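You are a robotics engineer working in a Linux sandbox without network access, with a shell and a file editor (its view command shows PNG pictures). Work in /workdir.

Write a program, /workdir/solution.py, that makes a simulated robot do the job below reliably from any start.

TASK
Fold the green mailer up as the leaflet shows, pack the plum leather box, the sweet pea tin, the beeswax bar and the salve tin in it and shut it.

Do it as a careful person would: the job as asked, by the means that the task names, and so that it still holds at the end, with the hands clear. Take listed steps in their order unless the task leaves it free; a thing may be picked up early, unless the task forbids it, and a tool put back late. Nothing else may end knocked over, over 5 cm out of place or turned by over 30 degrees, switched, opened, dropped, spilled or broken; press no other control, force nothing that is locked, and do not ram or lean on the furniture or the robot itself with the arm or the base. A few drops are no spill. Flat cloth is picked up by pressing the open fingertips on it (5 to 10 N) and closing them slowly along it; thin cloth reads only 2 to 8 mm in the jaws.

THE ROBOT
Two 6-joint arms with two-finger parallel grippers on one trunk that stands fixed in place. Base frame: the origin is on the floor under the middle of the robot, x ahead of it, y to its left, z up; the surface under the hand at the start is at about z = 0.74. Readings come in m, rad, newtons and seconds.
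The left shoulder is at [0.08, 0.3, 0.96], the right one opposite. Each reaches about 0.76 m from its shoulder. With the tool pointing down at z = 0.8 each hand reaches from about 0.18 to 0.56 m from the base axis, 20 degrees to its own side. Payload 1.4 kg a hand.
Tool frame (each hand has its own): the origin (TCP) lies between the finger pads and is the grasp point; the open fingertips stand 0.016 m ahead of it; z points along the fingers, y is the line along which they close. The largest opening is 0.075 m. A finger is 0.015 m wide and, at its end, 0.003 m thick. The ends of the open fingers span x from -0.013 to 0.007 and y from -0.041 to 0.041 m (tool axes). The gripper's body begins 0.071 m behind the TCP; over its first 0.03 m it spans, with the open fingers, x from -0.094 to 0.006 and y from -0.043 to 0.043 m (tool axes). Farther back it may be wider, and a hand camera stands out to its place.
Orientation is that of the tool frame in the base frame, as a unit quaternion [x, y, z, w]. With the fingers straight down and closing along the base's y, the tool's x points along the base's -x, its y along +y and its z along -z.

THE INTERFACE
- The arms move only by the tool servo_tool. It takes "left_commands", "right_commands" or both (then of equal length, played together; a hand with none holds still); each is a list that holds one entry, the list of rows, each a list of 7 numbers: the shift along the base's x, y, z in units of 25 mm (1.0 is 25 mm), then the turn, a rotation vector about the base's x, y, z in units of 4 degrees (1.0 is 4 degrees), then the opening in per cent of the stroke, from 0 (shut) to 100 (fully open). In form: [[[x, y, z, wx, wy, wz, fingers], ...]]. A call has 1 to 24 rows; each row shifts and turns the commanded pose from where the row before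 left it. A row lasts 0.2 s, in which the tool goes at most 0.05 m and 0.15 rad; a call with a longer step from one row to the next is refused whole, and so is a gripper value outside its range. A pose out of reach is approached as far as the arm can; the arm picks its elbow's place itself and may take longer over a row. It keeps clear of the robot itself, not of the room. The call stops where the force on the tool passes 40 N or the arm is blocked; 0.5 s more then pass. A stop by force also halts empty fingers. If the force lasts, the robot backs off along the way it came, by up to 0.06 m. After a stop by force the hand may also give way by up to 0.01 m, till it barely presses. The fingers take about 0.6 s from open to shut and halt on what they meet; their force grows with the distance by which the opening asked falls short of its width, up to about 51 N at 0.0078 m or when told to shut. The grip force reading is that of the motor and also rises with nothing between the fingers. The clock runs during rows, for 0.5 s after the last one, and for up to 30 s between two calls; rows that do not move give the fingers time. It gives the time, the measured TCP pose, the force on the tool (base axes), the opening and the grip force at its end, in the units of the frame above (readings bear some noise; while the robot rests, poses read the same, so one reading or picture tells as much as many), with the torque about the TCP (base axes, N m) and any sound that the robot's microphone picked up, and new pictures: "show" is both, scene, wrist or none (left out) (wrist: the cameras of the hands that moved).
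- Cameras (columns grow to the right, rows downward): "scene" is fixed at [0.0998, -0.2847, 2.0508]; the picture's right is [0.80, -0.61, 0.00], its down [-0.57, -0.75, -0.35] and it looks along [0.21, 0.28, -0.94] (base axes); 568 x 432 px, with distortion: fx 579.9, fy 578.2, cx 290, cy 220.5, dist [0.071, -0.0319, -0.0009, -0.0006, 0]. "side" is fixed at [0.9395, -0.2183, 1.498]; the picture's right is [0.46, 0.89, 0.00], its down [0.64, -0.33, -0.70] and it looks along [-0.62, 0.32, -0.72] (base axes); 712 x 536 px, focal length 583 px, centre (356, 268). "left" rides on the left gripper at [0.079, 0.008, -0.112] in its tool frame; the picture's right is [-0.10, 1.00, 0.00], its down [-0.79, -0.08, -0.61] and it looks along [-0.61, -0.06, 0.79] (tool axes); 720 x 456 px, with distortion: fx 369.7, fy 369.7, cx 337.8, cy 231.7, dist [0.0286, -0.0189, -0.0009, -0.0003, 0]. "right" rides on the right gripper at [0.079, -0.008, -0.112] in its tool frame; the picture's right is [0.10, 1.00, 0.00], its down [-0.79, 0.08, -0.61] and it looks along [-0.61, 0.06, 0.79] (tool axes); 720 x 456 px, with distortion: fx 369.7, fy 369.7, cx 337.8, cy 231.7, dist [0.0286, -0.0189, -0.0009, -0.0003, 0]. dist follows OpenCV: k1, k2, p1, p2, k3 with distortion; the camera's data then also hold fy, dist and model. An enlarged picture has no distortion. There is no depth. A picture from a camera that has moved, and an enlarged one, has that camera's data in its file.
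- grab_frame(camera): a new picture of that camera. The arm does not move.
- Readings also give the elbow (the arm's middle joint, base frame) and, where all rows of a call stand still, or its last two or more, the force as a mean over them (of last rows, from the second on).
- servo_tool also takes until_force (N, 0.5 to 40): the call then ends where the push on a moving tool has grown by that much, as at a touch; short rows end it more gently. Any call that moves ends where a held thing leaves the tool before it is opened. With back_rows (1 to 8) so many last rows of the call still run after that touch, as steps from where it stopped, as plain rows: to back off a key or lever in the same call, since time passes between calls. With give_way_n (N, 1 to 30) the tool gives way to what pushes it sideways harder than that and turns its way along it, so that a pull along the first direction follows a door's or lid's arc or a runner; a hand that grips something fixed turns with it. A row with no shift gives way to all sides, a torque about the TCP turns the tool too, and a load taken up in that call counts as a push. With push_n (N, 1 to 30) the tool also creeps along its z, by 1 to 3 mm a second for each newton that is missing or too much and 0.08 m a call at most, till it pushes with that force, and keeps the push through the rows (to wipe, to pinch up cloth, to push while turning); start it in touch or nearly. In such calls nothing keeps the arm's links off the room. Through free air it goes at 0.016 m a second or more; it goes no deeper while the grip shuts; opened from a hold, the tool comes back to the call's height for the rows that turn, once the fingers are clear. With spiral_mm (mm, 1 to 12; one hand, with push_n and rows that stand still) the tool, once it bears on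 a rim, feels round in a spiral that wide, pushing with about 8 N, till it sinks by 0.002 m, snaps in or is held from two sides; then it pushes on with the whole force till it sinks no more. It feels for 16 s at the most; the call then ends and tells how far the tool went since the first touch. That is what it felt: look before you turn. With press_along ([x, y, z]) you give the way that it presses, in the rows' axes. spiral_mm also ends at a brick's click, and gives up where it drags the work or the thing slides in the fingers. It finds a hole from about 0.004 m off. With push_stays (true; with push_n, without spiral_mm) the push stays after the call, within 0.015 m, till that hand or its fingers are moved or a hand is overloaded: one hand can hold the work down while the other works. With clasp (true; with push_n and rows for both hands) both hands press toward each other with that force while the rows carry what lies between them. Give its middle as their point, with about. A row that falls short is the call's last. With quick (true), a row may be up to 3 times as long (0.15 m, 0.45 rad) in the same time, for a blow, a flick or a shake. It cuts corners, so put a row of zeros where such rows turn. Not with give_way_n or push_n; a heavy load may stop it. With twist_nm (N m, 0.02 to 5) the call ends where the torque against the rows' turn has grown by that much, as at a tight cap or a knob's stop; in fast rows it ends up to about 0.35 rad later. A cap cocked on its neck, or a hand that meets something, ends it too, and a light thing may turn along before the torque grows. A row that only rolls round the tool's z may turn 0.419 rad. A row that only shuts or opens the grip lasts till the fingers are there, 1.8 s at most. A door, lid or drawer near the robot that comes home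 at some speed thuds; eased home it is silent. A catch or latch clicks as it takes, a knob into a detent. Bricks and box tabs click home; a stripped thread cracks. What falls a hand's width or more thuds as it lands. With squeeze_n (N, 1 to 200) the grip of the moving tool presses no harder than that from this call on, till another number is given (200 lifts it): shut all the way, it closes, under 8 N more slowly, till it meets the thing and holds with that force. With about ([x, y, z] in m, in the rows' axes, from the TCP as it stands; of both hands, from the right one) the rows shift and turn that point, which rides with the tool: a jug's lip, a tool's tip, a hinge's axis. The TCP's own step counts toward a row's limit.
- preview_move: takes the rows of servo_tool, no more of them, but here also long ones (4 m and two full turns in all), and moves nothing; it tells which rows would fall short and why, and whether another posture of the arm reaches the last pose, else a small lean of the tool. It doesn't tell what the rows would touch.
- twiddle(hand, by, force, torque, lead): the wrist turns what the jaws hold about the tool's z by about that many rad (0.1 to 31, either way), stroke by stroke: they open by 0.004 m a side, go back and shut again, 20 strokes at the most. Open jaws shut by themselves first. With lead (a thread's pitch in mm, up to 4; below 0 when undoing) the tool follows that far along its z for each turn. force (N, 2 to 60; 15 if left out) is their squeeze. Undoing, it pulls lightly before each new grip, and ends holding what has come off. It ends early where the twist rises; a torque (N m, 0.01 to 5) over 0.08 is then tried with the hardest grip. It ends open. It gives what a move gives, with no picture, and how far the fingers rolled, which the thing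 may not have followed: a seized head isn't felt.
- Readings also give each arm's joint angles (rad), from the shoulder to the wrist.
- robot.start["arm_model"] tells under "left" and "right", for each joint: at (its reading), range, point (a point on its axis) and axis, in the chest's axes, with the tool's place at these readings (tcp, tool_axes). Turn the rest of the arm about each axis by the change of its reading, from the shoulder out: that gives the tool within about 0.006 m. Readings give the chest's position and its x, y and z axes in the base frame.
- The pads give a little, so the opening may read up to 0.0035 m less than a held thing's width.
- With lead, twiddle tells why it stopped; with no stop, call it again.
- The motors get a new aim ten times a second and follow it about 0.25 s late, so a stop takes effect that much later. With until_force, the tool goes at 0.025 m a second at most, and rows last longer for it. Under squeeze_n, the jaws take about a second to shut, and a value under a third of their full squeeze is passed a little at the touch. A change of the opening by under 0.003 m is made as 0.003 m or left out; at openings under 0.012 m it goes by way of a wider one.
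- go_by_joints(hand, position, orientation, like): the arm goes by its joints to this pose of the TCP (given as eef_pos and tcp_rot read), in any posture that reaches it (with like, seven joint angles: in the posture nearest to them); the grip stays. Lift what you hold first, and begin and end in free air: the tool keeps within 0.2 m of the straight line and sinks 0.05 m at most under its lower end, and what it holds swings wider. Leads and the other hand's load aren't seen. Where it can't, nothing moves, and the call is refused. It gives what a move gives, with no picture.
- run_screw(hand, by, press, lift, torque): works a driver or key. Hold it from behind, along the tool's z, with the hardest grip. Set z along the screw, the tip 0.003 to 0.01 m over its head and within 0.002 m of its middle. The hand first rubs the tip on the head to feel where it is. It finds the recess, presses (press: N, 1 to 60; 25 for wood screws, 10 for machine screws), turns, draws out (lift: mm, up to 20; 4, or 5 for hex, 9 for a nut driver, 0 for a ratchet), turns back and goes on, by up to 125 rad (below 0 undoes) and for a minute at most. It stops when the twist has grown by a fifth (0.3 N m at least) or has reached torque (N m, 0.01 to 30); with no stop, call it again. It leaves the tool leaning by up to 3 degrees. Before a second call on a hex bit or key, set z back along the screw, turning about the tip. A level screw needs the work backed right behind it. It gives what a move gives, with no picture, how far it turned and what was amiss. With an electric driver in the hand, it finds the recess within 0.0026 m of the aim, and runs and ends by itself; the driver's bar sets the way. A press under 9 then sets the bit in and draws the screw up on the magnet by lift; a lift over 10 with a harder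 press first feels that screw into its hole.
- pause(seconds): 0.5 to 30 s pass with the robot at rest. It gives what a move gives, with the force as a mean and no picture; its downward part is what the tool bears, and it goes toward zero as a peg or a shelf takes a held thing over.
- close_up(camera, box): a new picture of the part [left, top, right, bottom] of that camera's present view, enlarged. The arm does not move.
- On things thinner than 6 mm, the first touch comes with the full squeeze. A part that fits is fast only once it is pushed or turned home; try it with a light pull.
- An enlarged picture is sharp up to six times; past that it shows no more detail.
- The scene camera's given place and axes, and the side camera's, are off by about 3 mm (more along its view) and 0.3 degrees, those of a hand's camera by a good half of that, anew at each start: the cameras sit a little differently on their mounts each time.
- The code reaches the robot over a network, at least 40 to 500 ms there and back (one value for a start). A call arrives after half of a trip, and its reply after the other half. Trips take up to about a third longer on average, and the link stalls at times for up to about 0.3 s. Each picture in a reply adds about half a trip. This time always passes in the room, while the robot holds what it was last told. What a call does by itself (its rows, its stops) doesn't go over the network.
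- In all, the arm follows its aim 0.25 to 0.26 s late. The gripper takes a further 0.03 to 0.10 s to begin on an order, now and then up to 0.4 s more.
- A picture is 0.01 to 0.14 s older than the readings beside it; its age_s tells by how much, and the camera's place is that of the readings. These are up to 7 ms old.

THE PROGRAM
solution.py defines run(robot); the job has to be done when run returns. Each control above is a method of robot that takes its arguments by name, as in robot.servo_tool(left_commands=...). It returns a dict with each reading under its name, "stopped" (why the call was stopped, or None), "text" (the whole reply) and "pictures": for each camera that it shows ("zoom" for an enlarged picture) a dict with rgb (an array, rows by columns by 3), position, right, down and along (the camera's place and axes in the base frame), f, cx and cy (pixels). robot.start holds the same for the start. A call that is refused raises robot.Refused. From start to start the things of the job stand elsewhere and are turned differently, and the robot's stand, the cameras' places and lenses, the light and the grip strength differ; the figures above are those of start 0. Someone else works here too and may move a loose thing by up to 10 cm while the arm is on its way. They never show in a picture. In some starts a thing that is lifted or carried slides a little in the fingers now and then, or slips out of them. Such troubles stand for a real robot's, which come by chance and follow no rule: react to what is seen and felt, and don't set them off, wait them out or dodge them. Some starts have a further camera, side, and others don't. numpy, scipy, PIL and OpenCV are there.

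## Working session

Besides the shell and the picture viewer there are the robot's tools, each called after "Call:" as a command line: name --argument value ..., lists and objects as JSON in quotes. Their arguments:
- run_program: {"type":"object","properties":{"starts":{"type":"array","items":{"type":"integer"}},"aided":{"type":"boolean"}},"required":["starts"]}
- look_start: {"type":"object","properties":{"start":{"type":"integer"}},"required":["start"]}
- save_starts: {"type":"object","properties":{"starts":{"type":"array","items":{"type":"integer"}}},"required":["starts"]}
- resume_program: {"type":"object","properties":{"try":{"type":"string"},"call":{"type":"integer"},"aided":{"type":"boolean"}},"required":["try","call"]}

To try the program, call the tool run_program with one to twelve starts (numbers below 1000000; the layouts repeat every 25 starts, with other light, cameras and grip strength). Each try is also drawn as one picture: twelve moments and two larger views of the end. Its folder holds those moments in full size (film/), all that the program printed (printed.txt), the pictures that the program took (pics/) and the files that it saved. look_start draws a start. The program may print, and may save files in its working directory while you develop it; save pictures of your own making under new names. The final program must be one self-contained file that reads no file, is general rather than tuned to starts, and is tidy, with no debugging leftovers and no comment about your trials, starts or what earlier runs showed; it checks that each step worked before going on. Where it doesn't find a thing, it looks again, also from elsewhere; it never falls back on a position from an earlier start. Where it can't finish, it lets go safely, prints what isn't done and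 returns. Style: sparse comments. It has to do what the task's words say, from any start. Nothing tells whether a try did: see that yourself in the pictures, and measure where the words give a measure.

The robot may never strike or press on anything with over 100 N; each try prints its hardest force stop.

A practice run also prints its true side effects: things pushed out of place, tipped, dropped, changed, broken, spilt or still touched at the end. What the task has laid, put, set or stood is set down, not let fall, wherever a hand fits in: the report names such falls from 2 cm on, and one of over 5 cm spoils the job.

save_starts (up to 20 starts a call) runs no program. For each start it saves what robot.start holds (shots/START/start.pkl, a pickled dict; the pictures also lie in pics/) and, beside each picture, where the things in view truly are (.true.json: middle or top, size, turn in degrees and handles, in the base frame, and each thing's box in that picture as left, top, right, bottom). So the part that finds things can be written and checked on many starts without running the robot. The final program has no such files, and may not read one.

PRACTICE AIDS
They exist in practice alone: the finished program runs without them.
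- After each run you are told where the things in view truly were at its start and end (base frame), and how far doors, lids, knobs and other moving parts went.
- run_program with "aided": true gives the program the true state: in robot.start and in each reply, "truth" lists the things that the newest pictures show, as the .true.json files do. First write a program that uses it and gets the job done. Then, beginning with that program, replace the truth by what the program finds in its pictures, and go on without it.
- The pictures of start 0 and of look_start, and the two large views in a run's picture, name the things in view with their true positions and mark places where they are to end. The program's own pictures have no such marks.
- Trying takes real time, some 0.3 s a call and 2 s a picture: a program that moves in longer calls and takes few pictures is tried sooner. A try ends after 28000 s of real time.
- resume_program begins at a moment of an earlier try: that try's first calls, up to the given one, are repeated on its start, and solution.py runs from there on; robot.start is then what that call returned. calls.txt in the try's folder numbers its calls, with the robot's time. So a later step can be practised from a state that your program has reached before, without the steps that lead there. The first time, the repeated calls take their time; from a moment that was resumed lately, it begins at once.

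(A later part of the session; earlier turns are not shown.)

```bash
cd /workdir; cat src/g_work.py
```

```text
def facing(z, x):
    z = unit(z)
    x = unit(x - z * (z @ x))
    return np.c_[x, np.cross(z, x), z]


def by_tip(R, point, tip=TIP):
    return pose(R, point - R @ tip)


def palm_down(T):
    """The poses lowered till the palm rests on a side wall."""
    return shifted(T, np.multiply.outer(TABLE_Z + 0.075 - T[..., 2, :] @ (*PALM, 1), EZ))


def crease(fold, angle, rest):
    """About the torque that holds a crease at this angle."""
    return PANELS[fold].length * (0.75 + angle / 400) * min((angle - rest) / (12 + 0.8 * max(rest, 0)), 1)


def rest_after(angle):
    return 0.58 * (angle - 12)


DIRECTIONS = np.array([unit(d) for d in product((-1, -0.4, 0, 0.4, 1), repeat=3) if max(map(abs, d)) == 1])
HOLD, CLAMP, BRIDGE, SQUEEZE, SPAN = 20, 14, 22, 28, 0.07
ROUTES = ((0.02, 12), (0.008, 150), (0.002, 150))
# Rolling a side: angles of its two top creases, the fingertip's place on the inner wall, tilt, push, drag, the outer finger's place.
ROLL = ((23, 9, 36, 11, 2, 0.5, 200), (30, 9, 26, 11, 3, 1, 200), (55, 9, 24, 11, 3.6, 0.5, 200), (80, 10, 24, 12, 4.3, 0.5, 200),
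        (95, 18, 24, 12, 4.6, 1, 132), (93, 42, 29, 9, 4.3, 2, 126), (92, 62, 38, 4, 3.5, 2, 118), (90, 77, 46, 0, 3, 2, 115),
        (90, 84, 49, 0, 1, 1, 114))
SIDES = {hand: [f'{hand} {name}' for name in ('outer', 'top', 'inner')] for hand in HANDS}
HOLDING = np.array([rot(EZ, rad(turn)) @ DOWN @ rot(EY, rad(lean)) for turn in range(0, 360, 30) for lean in (-12, 0, 12, 24)])
PARKED = {hand: Aim(pose(facing(-EZ, np.array([-0.5, s, 0])), (0.31, 0.3 * s, 0.93)), 0.04) for hand, s in SIDE.items()}


class Plan:
    """A stroke of one hand from a free entry on, with the pose in which the other hand holds the mailer down."""

    def __init__(self, cost, hand, entry, path, hold=None):
        self.cost, self.hand, self.entry, self.path, self.hold = cost, hand, entry, path, hold


class Key:
    """A moment of a stroke across a crease. The fingertip's place and its push are given outward and up."""

    def __init__(self, state, tip, tilt, gap, push):
        self.state, self.tip, self.tilt, self.gap, self.push = state, np.array(tip), tilt, gap, push


def dearer(plan, by):
    if plan:
        plan.cost += by
    return plan


def cheapest(plans, good=10):
    """The first plan that is good enough, else the best, else None."""
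    found = []
    for plan in filter(None, plans):
        found.append(plan)
        if plan.cost < good:
            break
    return min(found, key=lambda plan: plan.cost, default=None)


def best_plan(plans, what, good=10):
    plan = cheapest(plans, good)
    if not plan:
        raise NoPlan(f'no hand can get at the {what}')
    return plan


class Hands(Sight):
    """Travel through free space, and holding the mailer.

    The holding hand either presses it down, or has a grip: on an 'ear', the 'front', both 'ears', a 'side' or the 'back'."""

    holding, grip, way_out = None, None, None

    def fences(self):
        """Boxes round the leaflet and the neighbouring workplace; an item that lies there shows that they end sooner."""
        for T, _ in self.things.values():
            x, y, _ = T[:3, 3] - self.home
            if x > 0.3 and abs(y) > 0.12:
                self.bounds[int(y > 0)] = min(self.bounds[int(y > 0)], abs(y) - 0.06)
            self.bounds[2] = max(self.bounds[2], 0.075 - y)
            self.bounds[3] = max(self.bounds[3], (0.055 - y) * (x > 0.16))
        right, left, far, near = self.bounds
        leaflet = pose(rot(EY, rad(27)), self.home + 0.335 * EX) @ pose(p=(0.1, (left - right) / 2, 0.1))
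        neighbours = [(pose(p=self.home + (x + 0.4, -0.2 - y, 0)), np.array([0.4, 0.2, height]))
                      for x, y, height in ((-0.3, far, 0.15), (0.19, near, 0.045), (0.28, near, 0.11))]
        return [(leaflet, np.array([0.1, (left + right) / 2, 0.26])), *neighbours]

    def space(self, changes=None, without=()):
        panels = {name: T for name, T in self.belief.poses(changes).items() if name not in without}
        return Space(self.belief, panels, self.fences() + [box for name, box in self.things.items() if name not in without], self.cargo)

    def grips(self, hand):
        return self.holding == hand and self.grip is not None

    def hold(self, hand, way_out, grip=None):
        self.let_go()
        self.holding, self.way_out, self.grip = hand, way_out, grip

    def room(self, hand, changes=None, without=(), alone=False):
        """The space of a working hand, beside the other one where that grips a wall or is to be parked."""
        other, space = OTHER[hand], self.space(changes, without)
        aim = self.arms[other].aim if self.grips(other) else PARKED[other] if alone else None
        return space.beside(other, aim.T, aim.gap, aim.push) if aim else space

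    def way(self, hand, start, goal, space):
        """Aims along a clear way. The jaws change their opening on the way, or else travel with the smaller one."""
        wide, small = (choice((start, goal), key=lambda aim: aim.gap) for choice in (max, min))
        choices = [{start.gap, goal.gap}]
        if wide.gap > small.gap and all(space.cost(hand, wide.T[None], gap)[0] < 30 for gap in steps(small.gap, wide.gap, 0.01)[:-1]):
            choices.append({small.gap})
        for ask, gaps in product(ROUTES, choices):
            poses = route(hand, start.T, goal.T, gaps, space, *ask)
            if poses:
                near = sum(space.cost(hand, np.array(poses), max(gaps), extra) > 30 for extra in (0.022, 0.04, 0.06))
                pace = 0.45 + 0.3 * np.max([np.pad(near, 2)[k:k + len(poses)] for k in (1, 2, 3)], 0)
                first, last = (gap if gap in gaps else small.gap for gap in (start.gap, goal.gap))
                way = [Aim(T, last if k > len(poses) // 3 else first, rows=pace[k]) for k, T in enumerate(poses)]
                return [Aim(start.T, first, rows=3)] * int(first != start.gap) + way + [Aim(goal.T, goal.gap, rows=0.01 if last == goal.gap else 3)]

    def ways(self, goals):
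        """Clear ways for the hands, taken in the order given, or None."""
        now, ways, alone = {hand: arm.aim for hand, arm in self.arms.items()}, {}, self.space()
        for hand, goal in goals.items():
            other = now[OTHER[hand]]
            space = alone.beside(OTHER[hand], other.T, other.gap, other.push)
            if space.cost(hand, goal.T[None], goal.gap)[0] > alone.cost(hand, goal.T[None], goal.gap)[0] + TIGHT:
                return None
            ways[hand], now[hand] = self.way(hand, now[hand], goal, space), goal
            if not ways[hand]:
                return None
        return ways

    def together(self, ways):
        balls = []
        for hand, way in ways.items():
            at = spread(self.arms[hand].aim, way, 0.045, 0.135)[1]
            balls.append(body(hand, self.belief.joints(hand, np.array([at(t).T for t in np.arange(1, 20) / 20])), STROKE, COARSE))
        return apart(*balls).min() > ARM_MARGIN

    def arrange(self, goals, last=False):
        """Bring the hands to these aims through free space."""
        goals = {hand: goal for hand, goal in goals.items()
                 if max(*distance(self.arms[hand].aim.T, goal.T), abs(self.arms[hand].aim.gap - goal.gap)) > 1e-4}
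        if not goals:
            return
        if self.holding in goals:
            self.let_go()
        ways = self.ways(goals) or len(goals) > 1 and self.ways(dict(reversed(goals.items())))
        if not ways:
            if last:
                raise Failure('there is no clear way for the hands')
            self.arrange({hand: Aim(PARKED[hand].T, 0) if hand in self.cargo else PARKED[hand]
                          for hand in HANDS if hand in goals or not self.grips(hand)}, True)
            return self.arrange(goals, True)
        for batch in [ways] if len(ways) > 1 and self.together(ways) else [dict([way]) for way in ways.items()]:
            self.move(batch, 0.045, 0.135, carrying=bool(self.cargo))
            astray = [hand for hand in batch if np.any(np.greater(distance(self.arms[hand].T, self.arms[hand].aim.T), (0.025, rad(9))))]
            for hand in astray:
                self.realign(hand)
            if astray:
                raise Stopped('a hand has not got to its place')

    def alone(self, hand, goal):
        """Bring a hand to this aim, and the other out of its way unless it has a grip."""
        other = OTHER[hand]
        self.arrange({hand: goal} if self.grips(other) else {other: PARKED[other], hand: goal})

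    def way_off(self, hand, T, gap, space):
        """The nearest free pose to which a hand gets straight from where it touches."""
        lengths = np.arange(0.007, 0.08, 0.007)
        poses = pose(p=DIRECTIONS[:, None] * lengths[:, None]) @ T
        pierced = space.pierced(hand, np.concatenate([[[T]] * len(poses), poses], 1), gap)
        best = np.argsort(space.cost(hand, poses[:, 1], gap, 0.009) + 1e4 * pierced[:, 3])[:36]
        poses = poses[best]
        cost = space.cost(hand, poses.reshape(-1, 4, 4), gap, 0.009).reshape(poses.shape[:2]) + 1e4 * pierced[best]
        tips = space.room((poses[..., :3, :] @ (*TIP, 1)).reshape(-1, 3), 0.018).reshape(cost.shape)
        cost += 0.2 * (1000 * np.maximum(0.018 - tips, 0)) ** 2
        total = np.cumsum(cost, 1) / 4 + 6 * cost + 400 * lengths + 3 * (poses[:, -1:, :3, 3] - T[:3, 3]) @ T[:3, 2] / lengths[-1]
        return poses[:, 2:].reshape(-1, 4, 4)[total[:, 2:].argmin()]

    def holder(self, hand, names, spaces, points, pushes):
        """The best pose in which an open hand holds the mailer down against these pushes, its lack of room and its drawbacks."""
        M, poses = self.belief.M, self.belief.poses()
        grid = np.array([(x, y, CARD) for x in np.arange(-0.05, 0.26, 0.025) for y in np.arange(-0.224, 0.23, 0.032)])
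        T = M @ by_tip(HOLDING[None], grid[:, None]).reshape(-1, 4, 4)
        if self.holding == hand:
            T = np.r_[T, [self.arms[hand].aim.T]]
        for jaw in (1, -1):
            tips = T[:, :3] @ (0, jaw * SPAN / 2, TIP[2], 1)
            T = T[np.min([PANELS[name].beyond(apply(inv(poses[name]), tips)[:, :2]) for name in names], 0) < -0.009]
        twist = np.abs(np.cross(T[:, None, :3, 3] - points, pushes)[..., 2]).max(1)
        wish = (twist / 0.12) ** 2 + (deg(np.arccos(-T[:, 2, 2])) / 8) ** 2 + 4 * np.any(T != self.arms[hand].aim.T, (1, 2))
        strokes = np.stack([pose(p=0.03 * EZ) @ T] + [T] * len(spaces), 1)
        best, worst = choose(hand, strokes, [Station(spaces[0], SPAN)] + [Station(space, SPAN, -HOLD * EZ) for space in spaces], wish)
        return T[best], worst, wish[best]

    def held(self, cost, hand, entry, path, states, supports=('floor',)):
        """The plan for a stroke through these states with a hold by the other hand, or None."""
        if self.grips(OTHER[hand]):
            return Plan(cost, hand, entry, path)
        spaces = [self.space(state).beside(hand, aim.T, aim.gap, aim.push) for state, aim in zip(states, path)]
        points, pushes = np.array([apply(aim.T, TIP) for aim in path]), np.array([aim.push for aim in path])
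        hold, tight, drawback = self.holder(OTHER[hand], supports, spaces, points, pushes)
        log('   plan', hand, round(cost), round(tight), round(drawback, 1), (apply(inv(self.belief.M), hold[:3, 3]) * 1000).round())
        return Plan(cost + tight + drawback, hand, entry, path, hold) if tight < TIGHT else None

    def begin(self, plan):
        """Go to the plan's entry, hold the mailer down, look from close by and move the plan to where the mailer is seen."""
        other, before = OTHER[plan.hand], self.belief.M
        if plan.hold is None:
            self.alone(plan.hand, plan.entry)
        elif self.holding == other and np.all(plan.hold == self.arms[other].aim.T):
            self.arrange({plan.hand: plan.entry})
        else:
            self.arrange({plan.hand: plan.entry, other: Aim(shifted(plan.hold, 0.03 * EZ), SPAN)})
        if plan.hold is not None and self.holding != other:
            self.arrange({other: Aim(shifted(plan.hold, 0.03 * EZ), SPAN)})
            self.move({other: [Aim(shifted(plan.hold, 0.009 * EZ))]}, 0.012)
            self.touch({other: [Aim(plan.hold), Aim(plan.hold, SPAN, -2 * EZ, 3), Aim(plan.hold, SPAN, -HOLD * EZ)]})
            self.hold(other, 0.03 * EZ)
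        self.glance(plan.hand)
        shift, turn = distance(self.belief.M, before)
        if shift > 0.012 or turn > rad(5):
            raise Failure('the mailer has moved')
        change = self.belief.M @ inv(before)
        return [Aim(change @ aim.T, aim.gap, change[:3, :3] @ aim.push) for aim in plan.path]

    def touch(self, paths):
        """A slow move into contact; a force stop at the first touch is no harm."""
        try:
            self.move(paths, 0.003)
        except Stopped:
            self.move(paths, 0.002)

    def let_go(self):
        hand = self.holding
        if hand:
            T, self.holding, self.grip = self.arms[hand].aim.T, None, None
            if self.arms[hand].aim.gap < 0.005:
                self.move({hand: [Aim(T, push=-EZ / 2)]})
                self.arms[hand].contact = TIP
                self.move({hand: [Aim(T, min(self.arms[hand].gap + 0.024, STROKE))]}, squeeze_n=200)
                self.move({hand: [Aim(shifted(T, self.way_out))]}, 0.018)
            else:
                self.move({hand: [Aim(T, push=-2 * EZ), Aim(shifted(T, 0.005 * EZ), rows=1.5), Aim(shifted(T, self.way_out))]}, 0.02)
            self.arms[hand].contact = TIP

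    def slide(self, goal):
        """Drag the mailer to this pose by the wall that is gripped, if the hand can."""
        hand, M = self.holding, self.belief.M
        places = [between(M, goal, share) for share in steps(0, 1, 0.25)]
        path = np.array([place @ inv(M) @ self.arms[hand].aim.T for place in places])
        costs = [self.room(hand, {'floor': place}, PANELS, True).cost(hand, T[None], 0.01, push=-CLAMP * EZ)[0] for place, T in zip(places, path)]
        log('   slide', hand, np.round(costs))
        if max(costs) < costs[0] + TIGHT:
            self.arrange({OTHER[hand]: PARKED[OTHER[hand]]})
            self.move({hand: [Aim(T, 0, -1.5 * EZ) for T in path]}, 0.012, 0.06)
            self.move({hand: [Aim(path[-1], 0, -CLAMP * EZ, 3)]})
            self.way_out = goal[:3, :3] @ M[:3, :3].T @ self.way_out
            self.belief.put(goal, 0.006)
            self.look()

    def creased(self, fold, angle):
        self.belief.set(fold, max(self.belief[fold][0], rad(rest_after(angle))), rad(4 + angle / 25))


class Work(Hands):
    """The strokes that fold the card."""

    def edge_keys(self, fold, name, spot, way, finger, angles, force, depth, tilt, gap, bend=()):
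        """Keys that push a panel's edge up; force, depth, tilt and gap are tables over the angle."""
        keys, start, sunk = [], angles[0], None
        for angle in angles:
            state = {fold: angle, **{other: max(self.belief.angles[other], min(0.8 * (angle - start), most)) for other, most in zip(bend, (24, 11))}}
< truncated lines 284-389 >
...elf.belief.angles['back']
        angles, ears, gap = steps(now, 92, 10), [ear, f'{hand} front ear'], 0.067
        frames = [self.belief.poses({'back': a})[ear] for a in angles]
        options, strokes = list(product((36, 40, 45, 50), (-0.01, 0, 0.012), (-10, 0, 10))), []
        for lean, along, turn in options:
            R = self.belief.M[:3, :3] @ rot(EZ, rad(turn)) @ rot(EX, -s * rad(lean)) @ facing(-EZ, -s * EY)
            bar = SLANT + along * unit((-88, 0, -73)) + EY * np.sign(R[:, 1] @ self.belief.M[:3, 0]) * (gap / 2 + 0.0025)
            path = [by_tip(R, apply(frame, mm(129.5, s * 134, 1.4)), bar) for frame in frames]
            strokes.append([shifted(path[0], 0.03 * EZ), *path])
        pushes = [-crease('back', a, now - 3) / 0.029 * frame[:3, 0] for a, frame in zip(angles, frames)]
        stations = [Station(self.room(hand), gap)] + [Station(self.room(hand, {'back': a}, ears), gap, push) for a, push in zip(angles, pushes)]
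        stations[-1].push = -BRIDGE * EZ
        best, worst = choose(hand, np.array(strokes), stations, [((lean - 41) / 4) ** 2 + (along / 0.008) ** 2 + (turn / 4) ** 2 for lean, along, turn in options])
        log('   bridge', hand, round(worst), options[best])
        if worst < TIGHT:
            entry, *path = strokes[best]
            return Plan(worst, hand, Aim(entry, gap), [Aim(T, gap, push) for T, push in zip(path, pushes)])

    def bridge(self, plan):
        hand, path = plan.hand, self.begin(plan)
        self.arms[hand].contact = SLANT
        self.move({hand: [Aim(shifted(path[0].T, 0.008 * EZ))]}, 0.012)
        self.settle([hand], 0.004)
        self.belief.loosen('back', rad(15))
        self.move({hand: path + [Aim(path[-1].T, push=-BRIDGE * EZ, rows=3)]}, 0.006)
        self.report()
        self.hold(hand, 0.03 * EZ, 'ears')
        self.belief.set('front', rad(87), rad(2))
        self.belief.set('back', rad(88), rad(2))

    def draw_walls(self, front, back):
        """Turn the front and the back inward by these angles, with the jaws that bridge their ears."""
        aim = self.arms[self.holding].aim
        T = shifted(aim.T, 0.00055 * (front - back) * self.belief.M[:3, 0])
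        self.move({self.holding: [Aim(T, np.clip(aim.gap - 0.0011 * (front + back), 0.054, STROKE), aim.push, 3)]})
        for wall, angle in (('front', front), ('back', back)):
            self.belief.set(wall, self.belief[wall][0] + rad(0.8 * angle), rad(2))

    def plan_flap(self, hand, force, tilt):
        outer, top, inner = SIDES[hand]
        way = SIDE[hand] * EY
        keys = self.edge_keys(outer, inner, 0.2483 * way, way, 1, (0, 4, 9, 16, 24, 33, 44, 56), ((10, 35, 60), (force, 2.8, 1.5)),
                              ((24, 56), (0, 12)), ([0], [tilt]), ([0], [60]), (top, inner))
        leans = [(-SIDE[hand] * a, -SIDE[hand] * b, (a / 3) ** 2 + ((b - a) / 12) ** 2) for a in range(-4, 13, 4) for b in range(-8, 33, 8)]
        return self.plan_across(hand, way, 1, keys, [(x, 0) for x in mm(-16, -8, 0, 8, 16)], leans, SIDES[hand])

    def plan_side(self, hand):
        outer, top, inner = SIDES[hand]
        way = SIDE[hand] * EY
        keys = self.edge_keys(outer, inner, 0.2483 * way, way, -1, steps(self.belief.angles[outer], 80, 12), ((35, 60), (2.2, 1.4)),
                              ([0], [24]), ([0], [11]), ((35, 70), (52, 70)), (top, inner))
        for first, second, radius, tilt, force, drag, outside in ROLL:
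            state = {outer: 90, top: first, inner: second}
            frame = panel_poses(np.eye(4), state)[inner]
            tip = apply(frame, (0.1831 + radius / 1000) * way)
            u, push = tip @ way + 0.003 * (first < 70), force * frame[:3, 2] + drag * frame[:3, :3] @ way
            keys.append(Key(state, (u, tip[2]), tilt, min(outside / 1000 - u, 0.07), (min(push @ way, 0), push[2])))
        places = [(-SIDE[hand] * x, ((x - 0.02) / 0.008) ** 2) for x in mm(12, 20, 27, 34)]
        leans = [(-SIDE[hand] * a, -SIDE[hand] * b, ((b - a) / 12) ** 2 + ((b - 42) / 3) ** 2) for a in range(0, 33, 8) for b in (39, 42, 45)]
        touched = [outer, top, inner, f'{hand} front ear', f'{hand} back ear']
        return self.plan_across(hand, way, -1, keys, places, leans, touched, signs=[SIDE[hand]], after=self.cramp)

    def cramp(self, hand, T):
        """How much the robot's stand is in the way of a press with the palm from these poses."""
        q = self.belief.joints(hand, palm_down(T))
        room = stand_room(*body(hand, q + give(hand, q, -26 * EZ, PALM), 0.01, COARSE))
        return np.minimum((500 * np.maximum(STAND_MARGIN - room, 0)) ** 2, 60)

    def roll_side(self, plan):
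        """Pry a side up, roll its inner wall over and squeeze it home; this hand then grips the side."""
        hand, arc = plan.hand, self.meet(plan)
        out = SIDE[hand] * self.belief.M[:3, 1]
        if not arc:
            return self.leave(hand, out)
        for fold in SIDES[hand]:
            self.belief.loosen(fold, rad(25))
        self.move({hand: arc[:-4]}, 0.012)
        self.report()
        self.move({hand: arc[-4:]}, 0.007)
        self.report()
        self.seat(hand)

    def pinch(self, hand, squeeze):
        """Shut the jaws on a side wall; returns the pose into which the wall has drawn them."""
        arm, across = self.arms[hand], self.belief.M[:3, 1]
        self.move({hand: [Aim(arm.aim.T, 0)]}, rest=2, squeeze_n=squeeze)
        return shifted(arm.aim.T, across * ((arm.T - arm.aim.T)[:3, 3] @ across))

    def seat(self, hand):
        """Pinch a rolled side shut and press its tabs home with the palm; this hand then grips the side."""
        arm, clicks = self.arms[hand], self.clicks
        for name, angle in zip(SIDES[hand], (90, 90, 80)):
            self.belief.set(name, rad(angle), rad(4))
        T = arm.aim.T
        try:
            for force in (14, 26, 30, 30):
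                T = self.pinch(hand, 50) if force > 14 else T
                if arm.gap < 0.005:
                    break
                self.report()
                low, arm.contact = palm_down(T), PALM
                self.bear(hand, [Aim(T, 0, rows=2), Aim(low, 0, -10 * EZ, 4)], force, squeeze_n=6)
                self.report()
                if self.clicks >= clicks + 2:
                    break
                self.move({hand: [Aim(low, 0, -2 * EZ), Aim(T, 0, rows=2)]})
        finally:
            if self.clicks == clicks:
                arm.contact = TIP
                self.move({hand: [Aim(T, 0.04, rows=3), Aim(shifted(T, 0.03 * EZ)), Aim(shifted(T, 0.1 * EZ), SPAN)]}, 0.015, squeeze_n=200)
                for name in SIDES[hand]:
                    self.belief.set(name, rad(rest_after(90)), rad(10))
            else:
                self.belief.lock(SIDES[hand])
        if self.clicks > clicks:
            self.bear(hand, [Aim(low, 0, -8 * EZ, 2)], CLAMP, squeeze_n=30)
            self.hold(hand, 0.075 * EZ, 'side')

    def bear(self, hand, path, force, **options):
        """Follow a path and press down at its end, with as much of this force as the robot allows."""
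        for force in range(force, 9, -4):
            with suppress(TooNear, Stopped):
                return self.move({hand: path + [Aim(path[-1].T, push=-force * EZ, rows=max(0.25 * force - 2, 1))]}, 0.004, rest=2, **options)

    def plan_astride(self, hand):
        """The open jaws lowered over a folded side wall."""
        options = list(product((42, 34, 50, 26, 58), (-12, -24, 0, -36)))
        poses = self.belief.M @ np.array([by_tip(rot(EY, -rad(lean)) @ DOWN, mm(x, SIDE[hand] * 104.5, 42)) for lean, x in options])
        strokes = np.stack([pose(p=0.05 * EZ) @ poses, poses, poses], 1)
        stations = [Station(self.room(hand), 0.036), Station(self.room(hand, None, SIDES[hand]), 0.036),
                    Station(self.space(None, SIDES[hand] + [f'{hand} wing']), 0.01, -CLAMP * EZ)]
        best, worst = choose(hand, strokes, stations, [abs(lean - 41) / 5 + abs(x + 14) / 10 for lean, x in options])
        log('   astride', hand, round(worst), options[best])
        if worst < TIGHT:
            return Plan(worst, hand, Aim(strokes[best, 0], 0.036), [Aim(poses[best], 0.036)])

    def grip_side(self, hand):
        """Hold the box by a side wall."""
        if not (self.holding == hand and self.grip == 'side'):
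            self.let_go()
            aim, = self.begin(best_plan([self.plan_astride(hand)], 'side wall'))
            self.move({hand: [Aim(shifted(aim.T, 0.04 * EZ), rows=2), aim]}, 0.012)
            T = self.pinch(hand, 35)
            self.hold(hand, 0.05 * EZ, 'side')
            if self.arms[hand].gap < 0.004:
                self.let_go()
                raise Failure('the grip missed the side wall')
            self.move({hand: [Aim(T, 0, -CLAMP * EZ, 3)]})

    def plan_hoist(self, hand, wall, states):
        """A grip on both edges of a raised ear that takes its wall through these states."""
        s, frames = SIDE[hand], np.array([self.belief.poses(state)[wall] for state in states])
        options = list(product((1, -1), range(-8, 49, 8)))
        grips = [by_tip(rot(EX, -s * rad(lean)) @ facing(-EZ, x * EY), mm(-100 * PANELS[wall].axis[1], s * (133 - lean / 6), 3.3 + 0.1 * abs(lean)))
                 for x, lean in options]
        strokes = np.array([[frames[0] @ shifted(T, 0.04 * EZ), *(frames @ T), frames[-1] @ T @ pose(p=-0.025 * EZ)] for T in grips])
        stations = [Station(self.room(hand, alone=True), STROKE)]
        stations += [Station(self.room(hand, state, [f'{hand} {wall} ear'], True), 0.064) for state in states + states[-1:]]
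        best, worst = choose(hand, strokes, stations, [(lean / 12) ** 2 for _, lean in options])
        log('   hoist', hand, wall, round(max(state[wall] for state in states)), round(worst), options[best])
        if worst < TIGHT:
            entry, *path, _ = strokes[best]
            plan = Plan(worst, hand, Aim(entry, STROKE), [Aim(T, STROKE, -1.3 * EZ) for T in path])
            plan.states = states
            return plan

    def hoist(self, plan):
        hand, (grip, *arc) = plan.hand, self.begin(plan)
        up = unit((plan.entry.T - plan.path[0].T)[:3, 3])
        self.move({hand: [Aim(shifted(grip.T, 0.022 * up))]}, 0.012)
        self.settle([hand], 0.003)
        self.move({hand: [Aim(shifted(grip.T, 0.007 * up))]}, 0.008)
        self.touch({hand: [Aim(grip.T, push=-EZ)]})
        self.move({hand: [Aim(grip.T, 0, -EZ)]}, rest=2, squeeze_n=SQUEEZE)
        self.hold(hand, -0.04 * grip.T[:3, 2], 'ear')
        if self.arms[hand].gap < 0.05:
            raise Failure('the grip missed the ear')
        self.move({hand: [Aim(B.T, 0, B.push, 0.01 + 3 * np.allclose(A.T, B.T)) for A, B in zip((grip, *arc), arc)]}, 0.01, 0.08)
        self.way_out = -0.04 * arc[-1].T[:3, 2]
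        self.report()

    def behind(self, hand, names, spot, frame):
        """Puts the shut fingers, however they are turned, against the panels' outer face with their tips at the spot."""
        centres, radii, jaws = FINE[hand]
        near = np.flatnonzero((jaws != 0) & (centres[:, 2] > -0.03))
        centres, radii = centres[near] - TIP, radii[near]

        def place(R):
            X = centres @ R.transpose(0, 2, 1) @ frame[:3, :3]
            flat = (X[..., :2] + spot[:2]).reshape(-1, 2)
            over = np.min([PANELS[name].beyond(flat) for name in names], 0).reshape(X.shape[:2]) < 0.003
            sink = np.where(over, X[..., 2] + radii, 0).max(1)
            points = apply(frame, spot) - sink[:, None] * frame[:3, 2]
            return by_tip(R, points), (sink / 0.003) ** 2 + 8 * (1 + R[:, 2, 2]) ** 2 + 4 * (1 - R[:, :, 2] @ frame[:3, 2])

        return place

    def under_wing(self, hand, T, gap, space):
        """A free pose from which the fingertips pass well under the wing's edge."""
        s, frame = SIDE[hand], self.belief.poses()[f'{hand} wing']
        options = list(product((195, 210, 225), (170, 178), (-12, -15), (0, 6, 12, 18)))
        poses = np.array([by_tip(rot(frame[:3, 0], s * rad(dip)) @ T[:3, :3], apply(frame, mm(x, s * y, z))) for x, y, z, dip in options])
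        return poses[np.argmin(space.cost(hand, poses, gap, 0.004) + [dip / 3 + x / 10 + y / 4 + z for x, y, z, dip in options])]

    def plan_push(self, hand, names, spots, states, supports=('floor',), press=0, way_in=None):
        frames = [self.belief.poses(state)[names[0]] for state in states]
        spots, stations, other = np.broadcast_to(spots, (len(states), 3)), [], OTHER[hand]
        for k, (state, frame, spot) in enumerate(zip(states, frames, spots)):
            fold, angle = next(iter(state.items()))
            lever = np.linalg.norm(np.cross(spot - PANELS[fold].point, PANELS[fold].axis))
            push = crease(fold, angle, states[0][fold]) / lever * frame[:3, 2] - press * (k == len(states) - 1) * EZ
            stations.append(Station(self.room(hand, state), 0, push, self.behind(hand, names, spot, frame)))
        path, worst = steer(hand, stations)
        for again in (True, False):
            if worst > TIGHT:
                log('   steer', hand, worst)
                return None
            aims = [Aim(T, 0, station.push) for T, station in zip(path, stations)]
            plan = self.held(worst, hand, None, aims, states, supports)
            if plan:
                space = self.room(hand) if plan.hold is None else self.space().beside(other, plan.hold, SPAN, -HOLD * EZ)
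                plan.entry, plan.states = Aim((way_in or self.way_off)(hand, path[0], 0, space), 0), states
                return plan
            if again:
                points, pushes = np.array([T[:3, 3] for T in path]), np.array([station.push for station in stations])
                guess = [station.space.beside(hand, by_tip(facing(f[:3, 2] * 0.3 - EZ - 0.7 * SIDE[hand] * EY, -EX), p), 0)
                         for station, f, p in zip(stations, frames, points)]
                hold = self.holder(other, supports, guess, points, pushes)[0]
                for station in stations:
                    station.space = station.space.beside(other, hold, SPAN, -HOLD * EZ)
                path, worst = steer(hand, stations)

    def push(self, plan):
        """Fold through the plan's states with shut fingertips."""
        hand, path = plan.hand, self.begin(plan)
        fold, angle = next(iter(plan.states[-1].items()))
        self.move({hand: path[:1]}, 0.008)
        self.belief.loosen(fold, rad(30))
        self.move({hand: path[1:]}, 0.014)
        self.report()
        self.creased(fold, angle)
        rests, other = self.belief.angles, self.arms[OTHER[hand]].aim
        back = [aim.T for aim, state in zip(path, plan.states) if state[fold] > rests[fold] - 25]
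        off = self.way_off(hand, back[0], 0, self.space().beside(OTHER[hand], other.T, other.gap, other.push))
        self.move({hand: [Aim(T) for T in back[::-1] + [off]]}, 0.025)
```

```bash
cd /workdir; sed -n 278,392p src/g_work.py
```

```text
    def edge_keys(self, fold, name, spot, way, finger, angles, force, depth, tilt, gap, bend=()):
        """Keys that push a panel's edge up; force, depth, tilt and gap are tables over the angle."""
        keys, start, sunk = [], angles[0], None
        for angle in angles:
            state = {fold: angle, **{other: max(self.belief.angles[other], min(0.8 * (angle - start), most)) for other, most in zip(bend, (24, 11))}}
            edge = apply(panel_poses(np.eye(4), {**self.belief.angles, **state})[name], spot)
            u, z, sunk = edge @ way, edge[2], min(edge[2], 0.015) if sunk is None else sunk
            push, deep, lean, wide = (np.interp(angle, *table) for table in (force, depth, tilt, gap))
            need = crease(fold, angle, start)
            lift = max((need - push * z) / max(u - PANELS[fold].point @ way, 0.01), -0.3 * push)
            deep, lean = max(deep / 1000, sunk), rad(lean)
            u += (finger < 0) * (0.003 + 0.107 * deep) - deep * np.sin(lean)
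            keys.append(Key(state, (u, max(z - deep * np.cos(lean), 0)), deg(lean), wide / 1000, (-push, lift)))
        return keys

    def plan_across(self, hand, way, finger, keys, places, leans, touched, supports=('floor',), signs=(1, -1), after=None):
        """The best stroke through the keys by the outer (1) or the inner (-1) finger.

        Places along the crease and pairs of first and last sideways leans come with what each costs."""
        M, first = self.belief.M, keys[0]
        out, along = M[:3, :3] @ way, M[:3, :3] @ np.cross(EZ, way)
        keys = [Key(first.state, first.tip + offset, first.tilt, first.gap, (0, 0)) for offset in ((0.011, 0.035), (0.011, 0))] + keys
        shares = np.clip((np.array([max(key.state.values()) + sum(key.state.values()) for key in keys]) - 50) / 90, 0, 1)
        strokes, wish = [], []
        for (place, dislike), sign, (start, end, strain) in product(places, signs, leans):
            strokes.append([])
            wish.append(dislike + strain)
            for key, share in zip(keys, shares):
                lean = start + share * (end - start)
                R = rot(along, rad(key.tilt)) @ rot(out, rad(lean)) @ facing(-EZ, sign * along)
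                tip = TIP + (0.006 * np.clip(-sign * lean / 4, -1, 1) * (1 - share), finger * sign * key.gap / 2, 0)
                strokes[-1].append(by_tip(R, M[:3, 3] + key.tip[0] * out + place * along + key.tip[1] * EZ, tip))
        pushes = [key.push[0] * out + key.push[1] * EZ for key in keys]
        stations = [Station(self.room(hand, key.state, touched * (k > 1)), key.gap, push) for k, (key, push) in enumerate(zip(keys, pushes))]
        wish = np.array(wish) + (after(hand, np.array(strokes)[:, -1]) if after else 0)
        best, worst = choose(hand, np.array(strokes), stations, wish)
        log('   across', hand, round(worst), round(wish[best], 1), str(list(product(places, signs, leans))[best]).replace('np.float64', ''))
        if worst < TIGHT:
            entry, *path = (Aim(T, key.gap, push) for T, key, push in zip(strokes[best], keys, pushes))
            return self.held(worst + wish[best], hand, entry, path, [key.state for key in keys[1:]], supports)

    def meet(self, plan):
        """Set a finger against the edge; returns the rest of the stroke, moved to where the edge was felt."""
        hand, (beside, edge, *arc) = plan.hand, self.begin(plan)
        out = unit(beside.T[:3, 3] - edge.T[:3, 3])
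        down = -2 * EZ * (apply(beside.T, TIP)[2] < TABLE_Z + 0.006)
        self.move({hand: [Aim(shifted(beside.T, 0.008 * EZ))]}, 0.012)
        self.settle([hand], 0.004)
        self.touch({hand: [Aim(beside.T, push=down)]})
        if not down.any():
            return [edge, *arc]
        self.move({hand: [Aim(edge.T, push=0.75 * down), Aim(edge.T, push=edge.push + down / 2)]}, 0.005)
        miss = self.arms[hand].T[:3, 3] - edge.T[:3, 3]
        log('   miss', (miss @ self.belief.M[:3, :3] * 1000).round(1))
        if abs(miss @ out) < 0.011:
            return [Aim(shifted(aim.T, miss), aim.gap, aim.push) for aim in arc]

    def leave(self, hand, out):
        T = self.arms[hand].aim.T
        self.move({hand: [Aim(shifted(T, d * out + h * EZ)) for d, h in ((0.003, 0), (0.014, 0.012), (0.014, 0.03))]}, 0.015)

    def plan_pry(self, hand, wall):
        ear, way = f'{hand} {wall} ear', SIDE[hand] * EY
        keys = self.edge_keys(ear, ear, 0.1666 * way, way, 1, steps(0, 44, 9), ((0, 44), (5, 4.4)), ([0], [0]), ([0], [5]), ([0], [50]))
        places = [(SIDE[hand] * PANELS[wall].axis[1] * x, 0) for x in mm(88, 96, 104)]
        return self.plan_across(hand, way, 1, keys, places, [(a, a, (a / 3) ** 2) for a in range(-12, 13, 4)], [ear], ('floor', wall))

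    def pry(self, plan, fold):
        """Lift a flat panel by the friction of a finger pad against its edge."""
        arc = self.meet(plan)
        if arc:
            self.belief.loosen(fold, rad(15))
            self.move({plan.hand: arc}, 0.009)
            self.report()
        self.leave(plan.hand, SIDE[plan.hand] * self.belief.M[:3, 1])

    def plan_grip(self, hand):
        """A grip on the front wall, from its present slant to upright."""
        M, s, now = self.belief.M, SIDE[hand], self.belief.angles['front']
        axis, angles = (PANELS['front'].point, EY), steps(max(now, min(now + 25, 62)), 87, 12)
        strokes, wish = [], []
        for y, lean in product((45, 60, 75), (8, 16, 24)):
            upright = by_tip(rot(EX, -s * rad(lean)) @ facing(-EZ, s * EY), mm(-66.5, s * y, 41))
            arc = [hinge(*axis, rad(a - 90)) @ upright for a in angles]
            first = by_tip(arc[0][:3, :3], apply(hinge(*axis, rad(now - 90)) @ upright, TIP))
            strokes.append(M @ [shifted(first, -0.05 * first[:3, 2]), first, *arc])
            wish.append(((y - 60) / 10) ** 2 + ((lean - 16) / 5) ** 2)
        stations = [Station(self.room(hand, None, without, True), 0.04) for without in ([], ['front'])]
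        stations += [Station(self.space({'front': a}, ['front']), 0, -CLAMP * EZ * (a > 86)) for a in angles]
        best, worst = choose(hand, np.array(strokes), stations, wish)
        log('   grip', hand, round(worst), best)
        if worst < TIGHT:
            entry, first, *arc = strokes[best]
            return Plan(worst, hand, Aim(entry, 0.04), [Aim(first, 0.04)] + [Aim(T, 0, -3 * EZ) for T in arc])

    def grip_front(self, plan):
        """Grip the front wall and stand it upright; this hand then holds the mailer."""
        hand, (first, shut, *arc) = plan.hand, self.begin(plan)
        self.move({hand: [Aim(shifted(first.T, -0.03 * first.T[:3, 2]))]}, 0.012)
        self.settle([hand], 0.004)
        self.move({hand: [first]}, 0.012)
        self.move({hand: [Aim(first.T, 0.018), Aim(shut.T, 0, -EZ, 3)]}, rest=2, squeeze_n=40)
        self.let_go()
        self.arrange({OTHER[hand]: PARKED[OTHER[hand]]}, True)
        self.move({hand: arc + [Aim(arc[-1].T, 0, -CLAMP * EZ)]}, 0.008, 0.06)
        self.hold(hand, -0.045 * arc[-1].T[:3, 2], 'front')
        self.belief.set('front', rad(87), rad(3))

    def plan_bridge(self, hand):
        """The open fingers' slanted edges laid across both ears of one side, which holds the front and the back upright."""
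        s, ear, now = SIDE[hand], f'{hand} back ear', self.belief.angles['back']
        angles, ears, gap = steps(now, 92, 10), [ear, f'{hand} front ear'], 0.067
        frames = [self.belief.poses({'back': a})[ear] for a in angles]
        options, strokes = list(product((36, 40, 45, 50), (-0.01, 0, 0.012), (-10, 0, 10))), []
```

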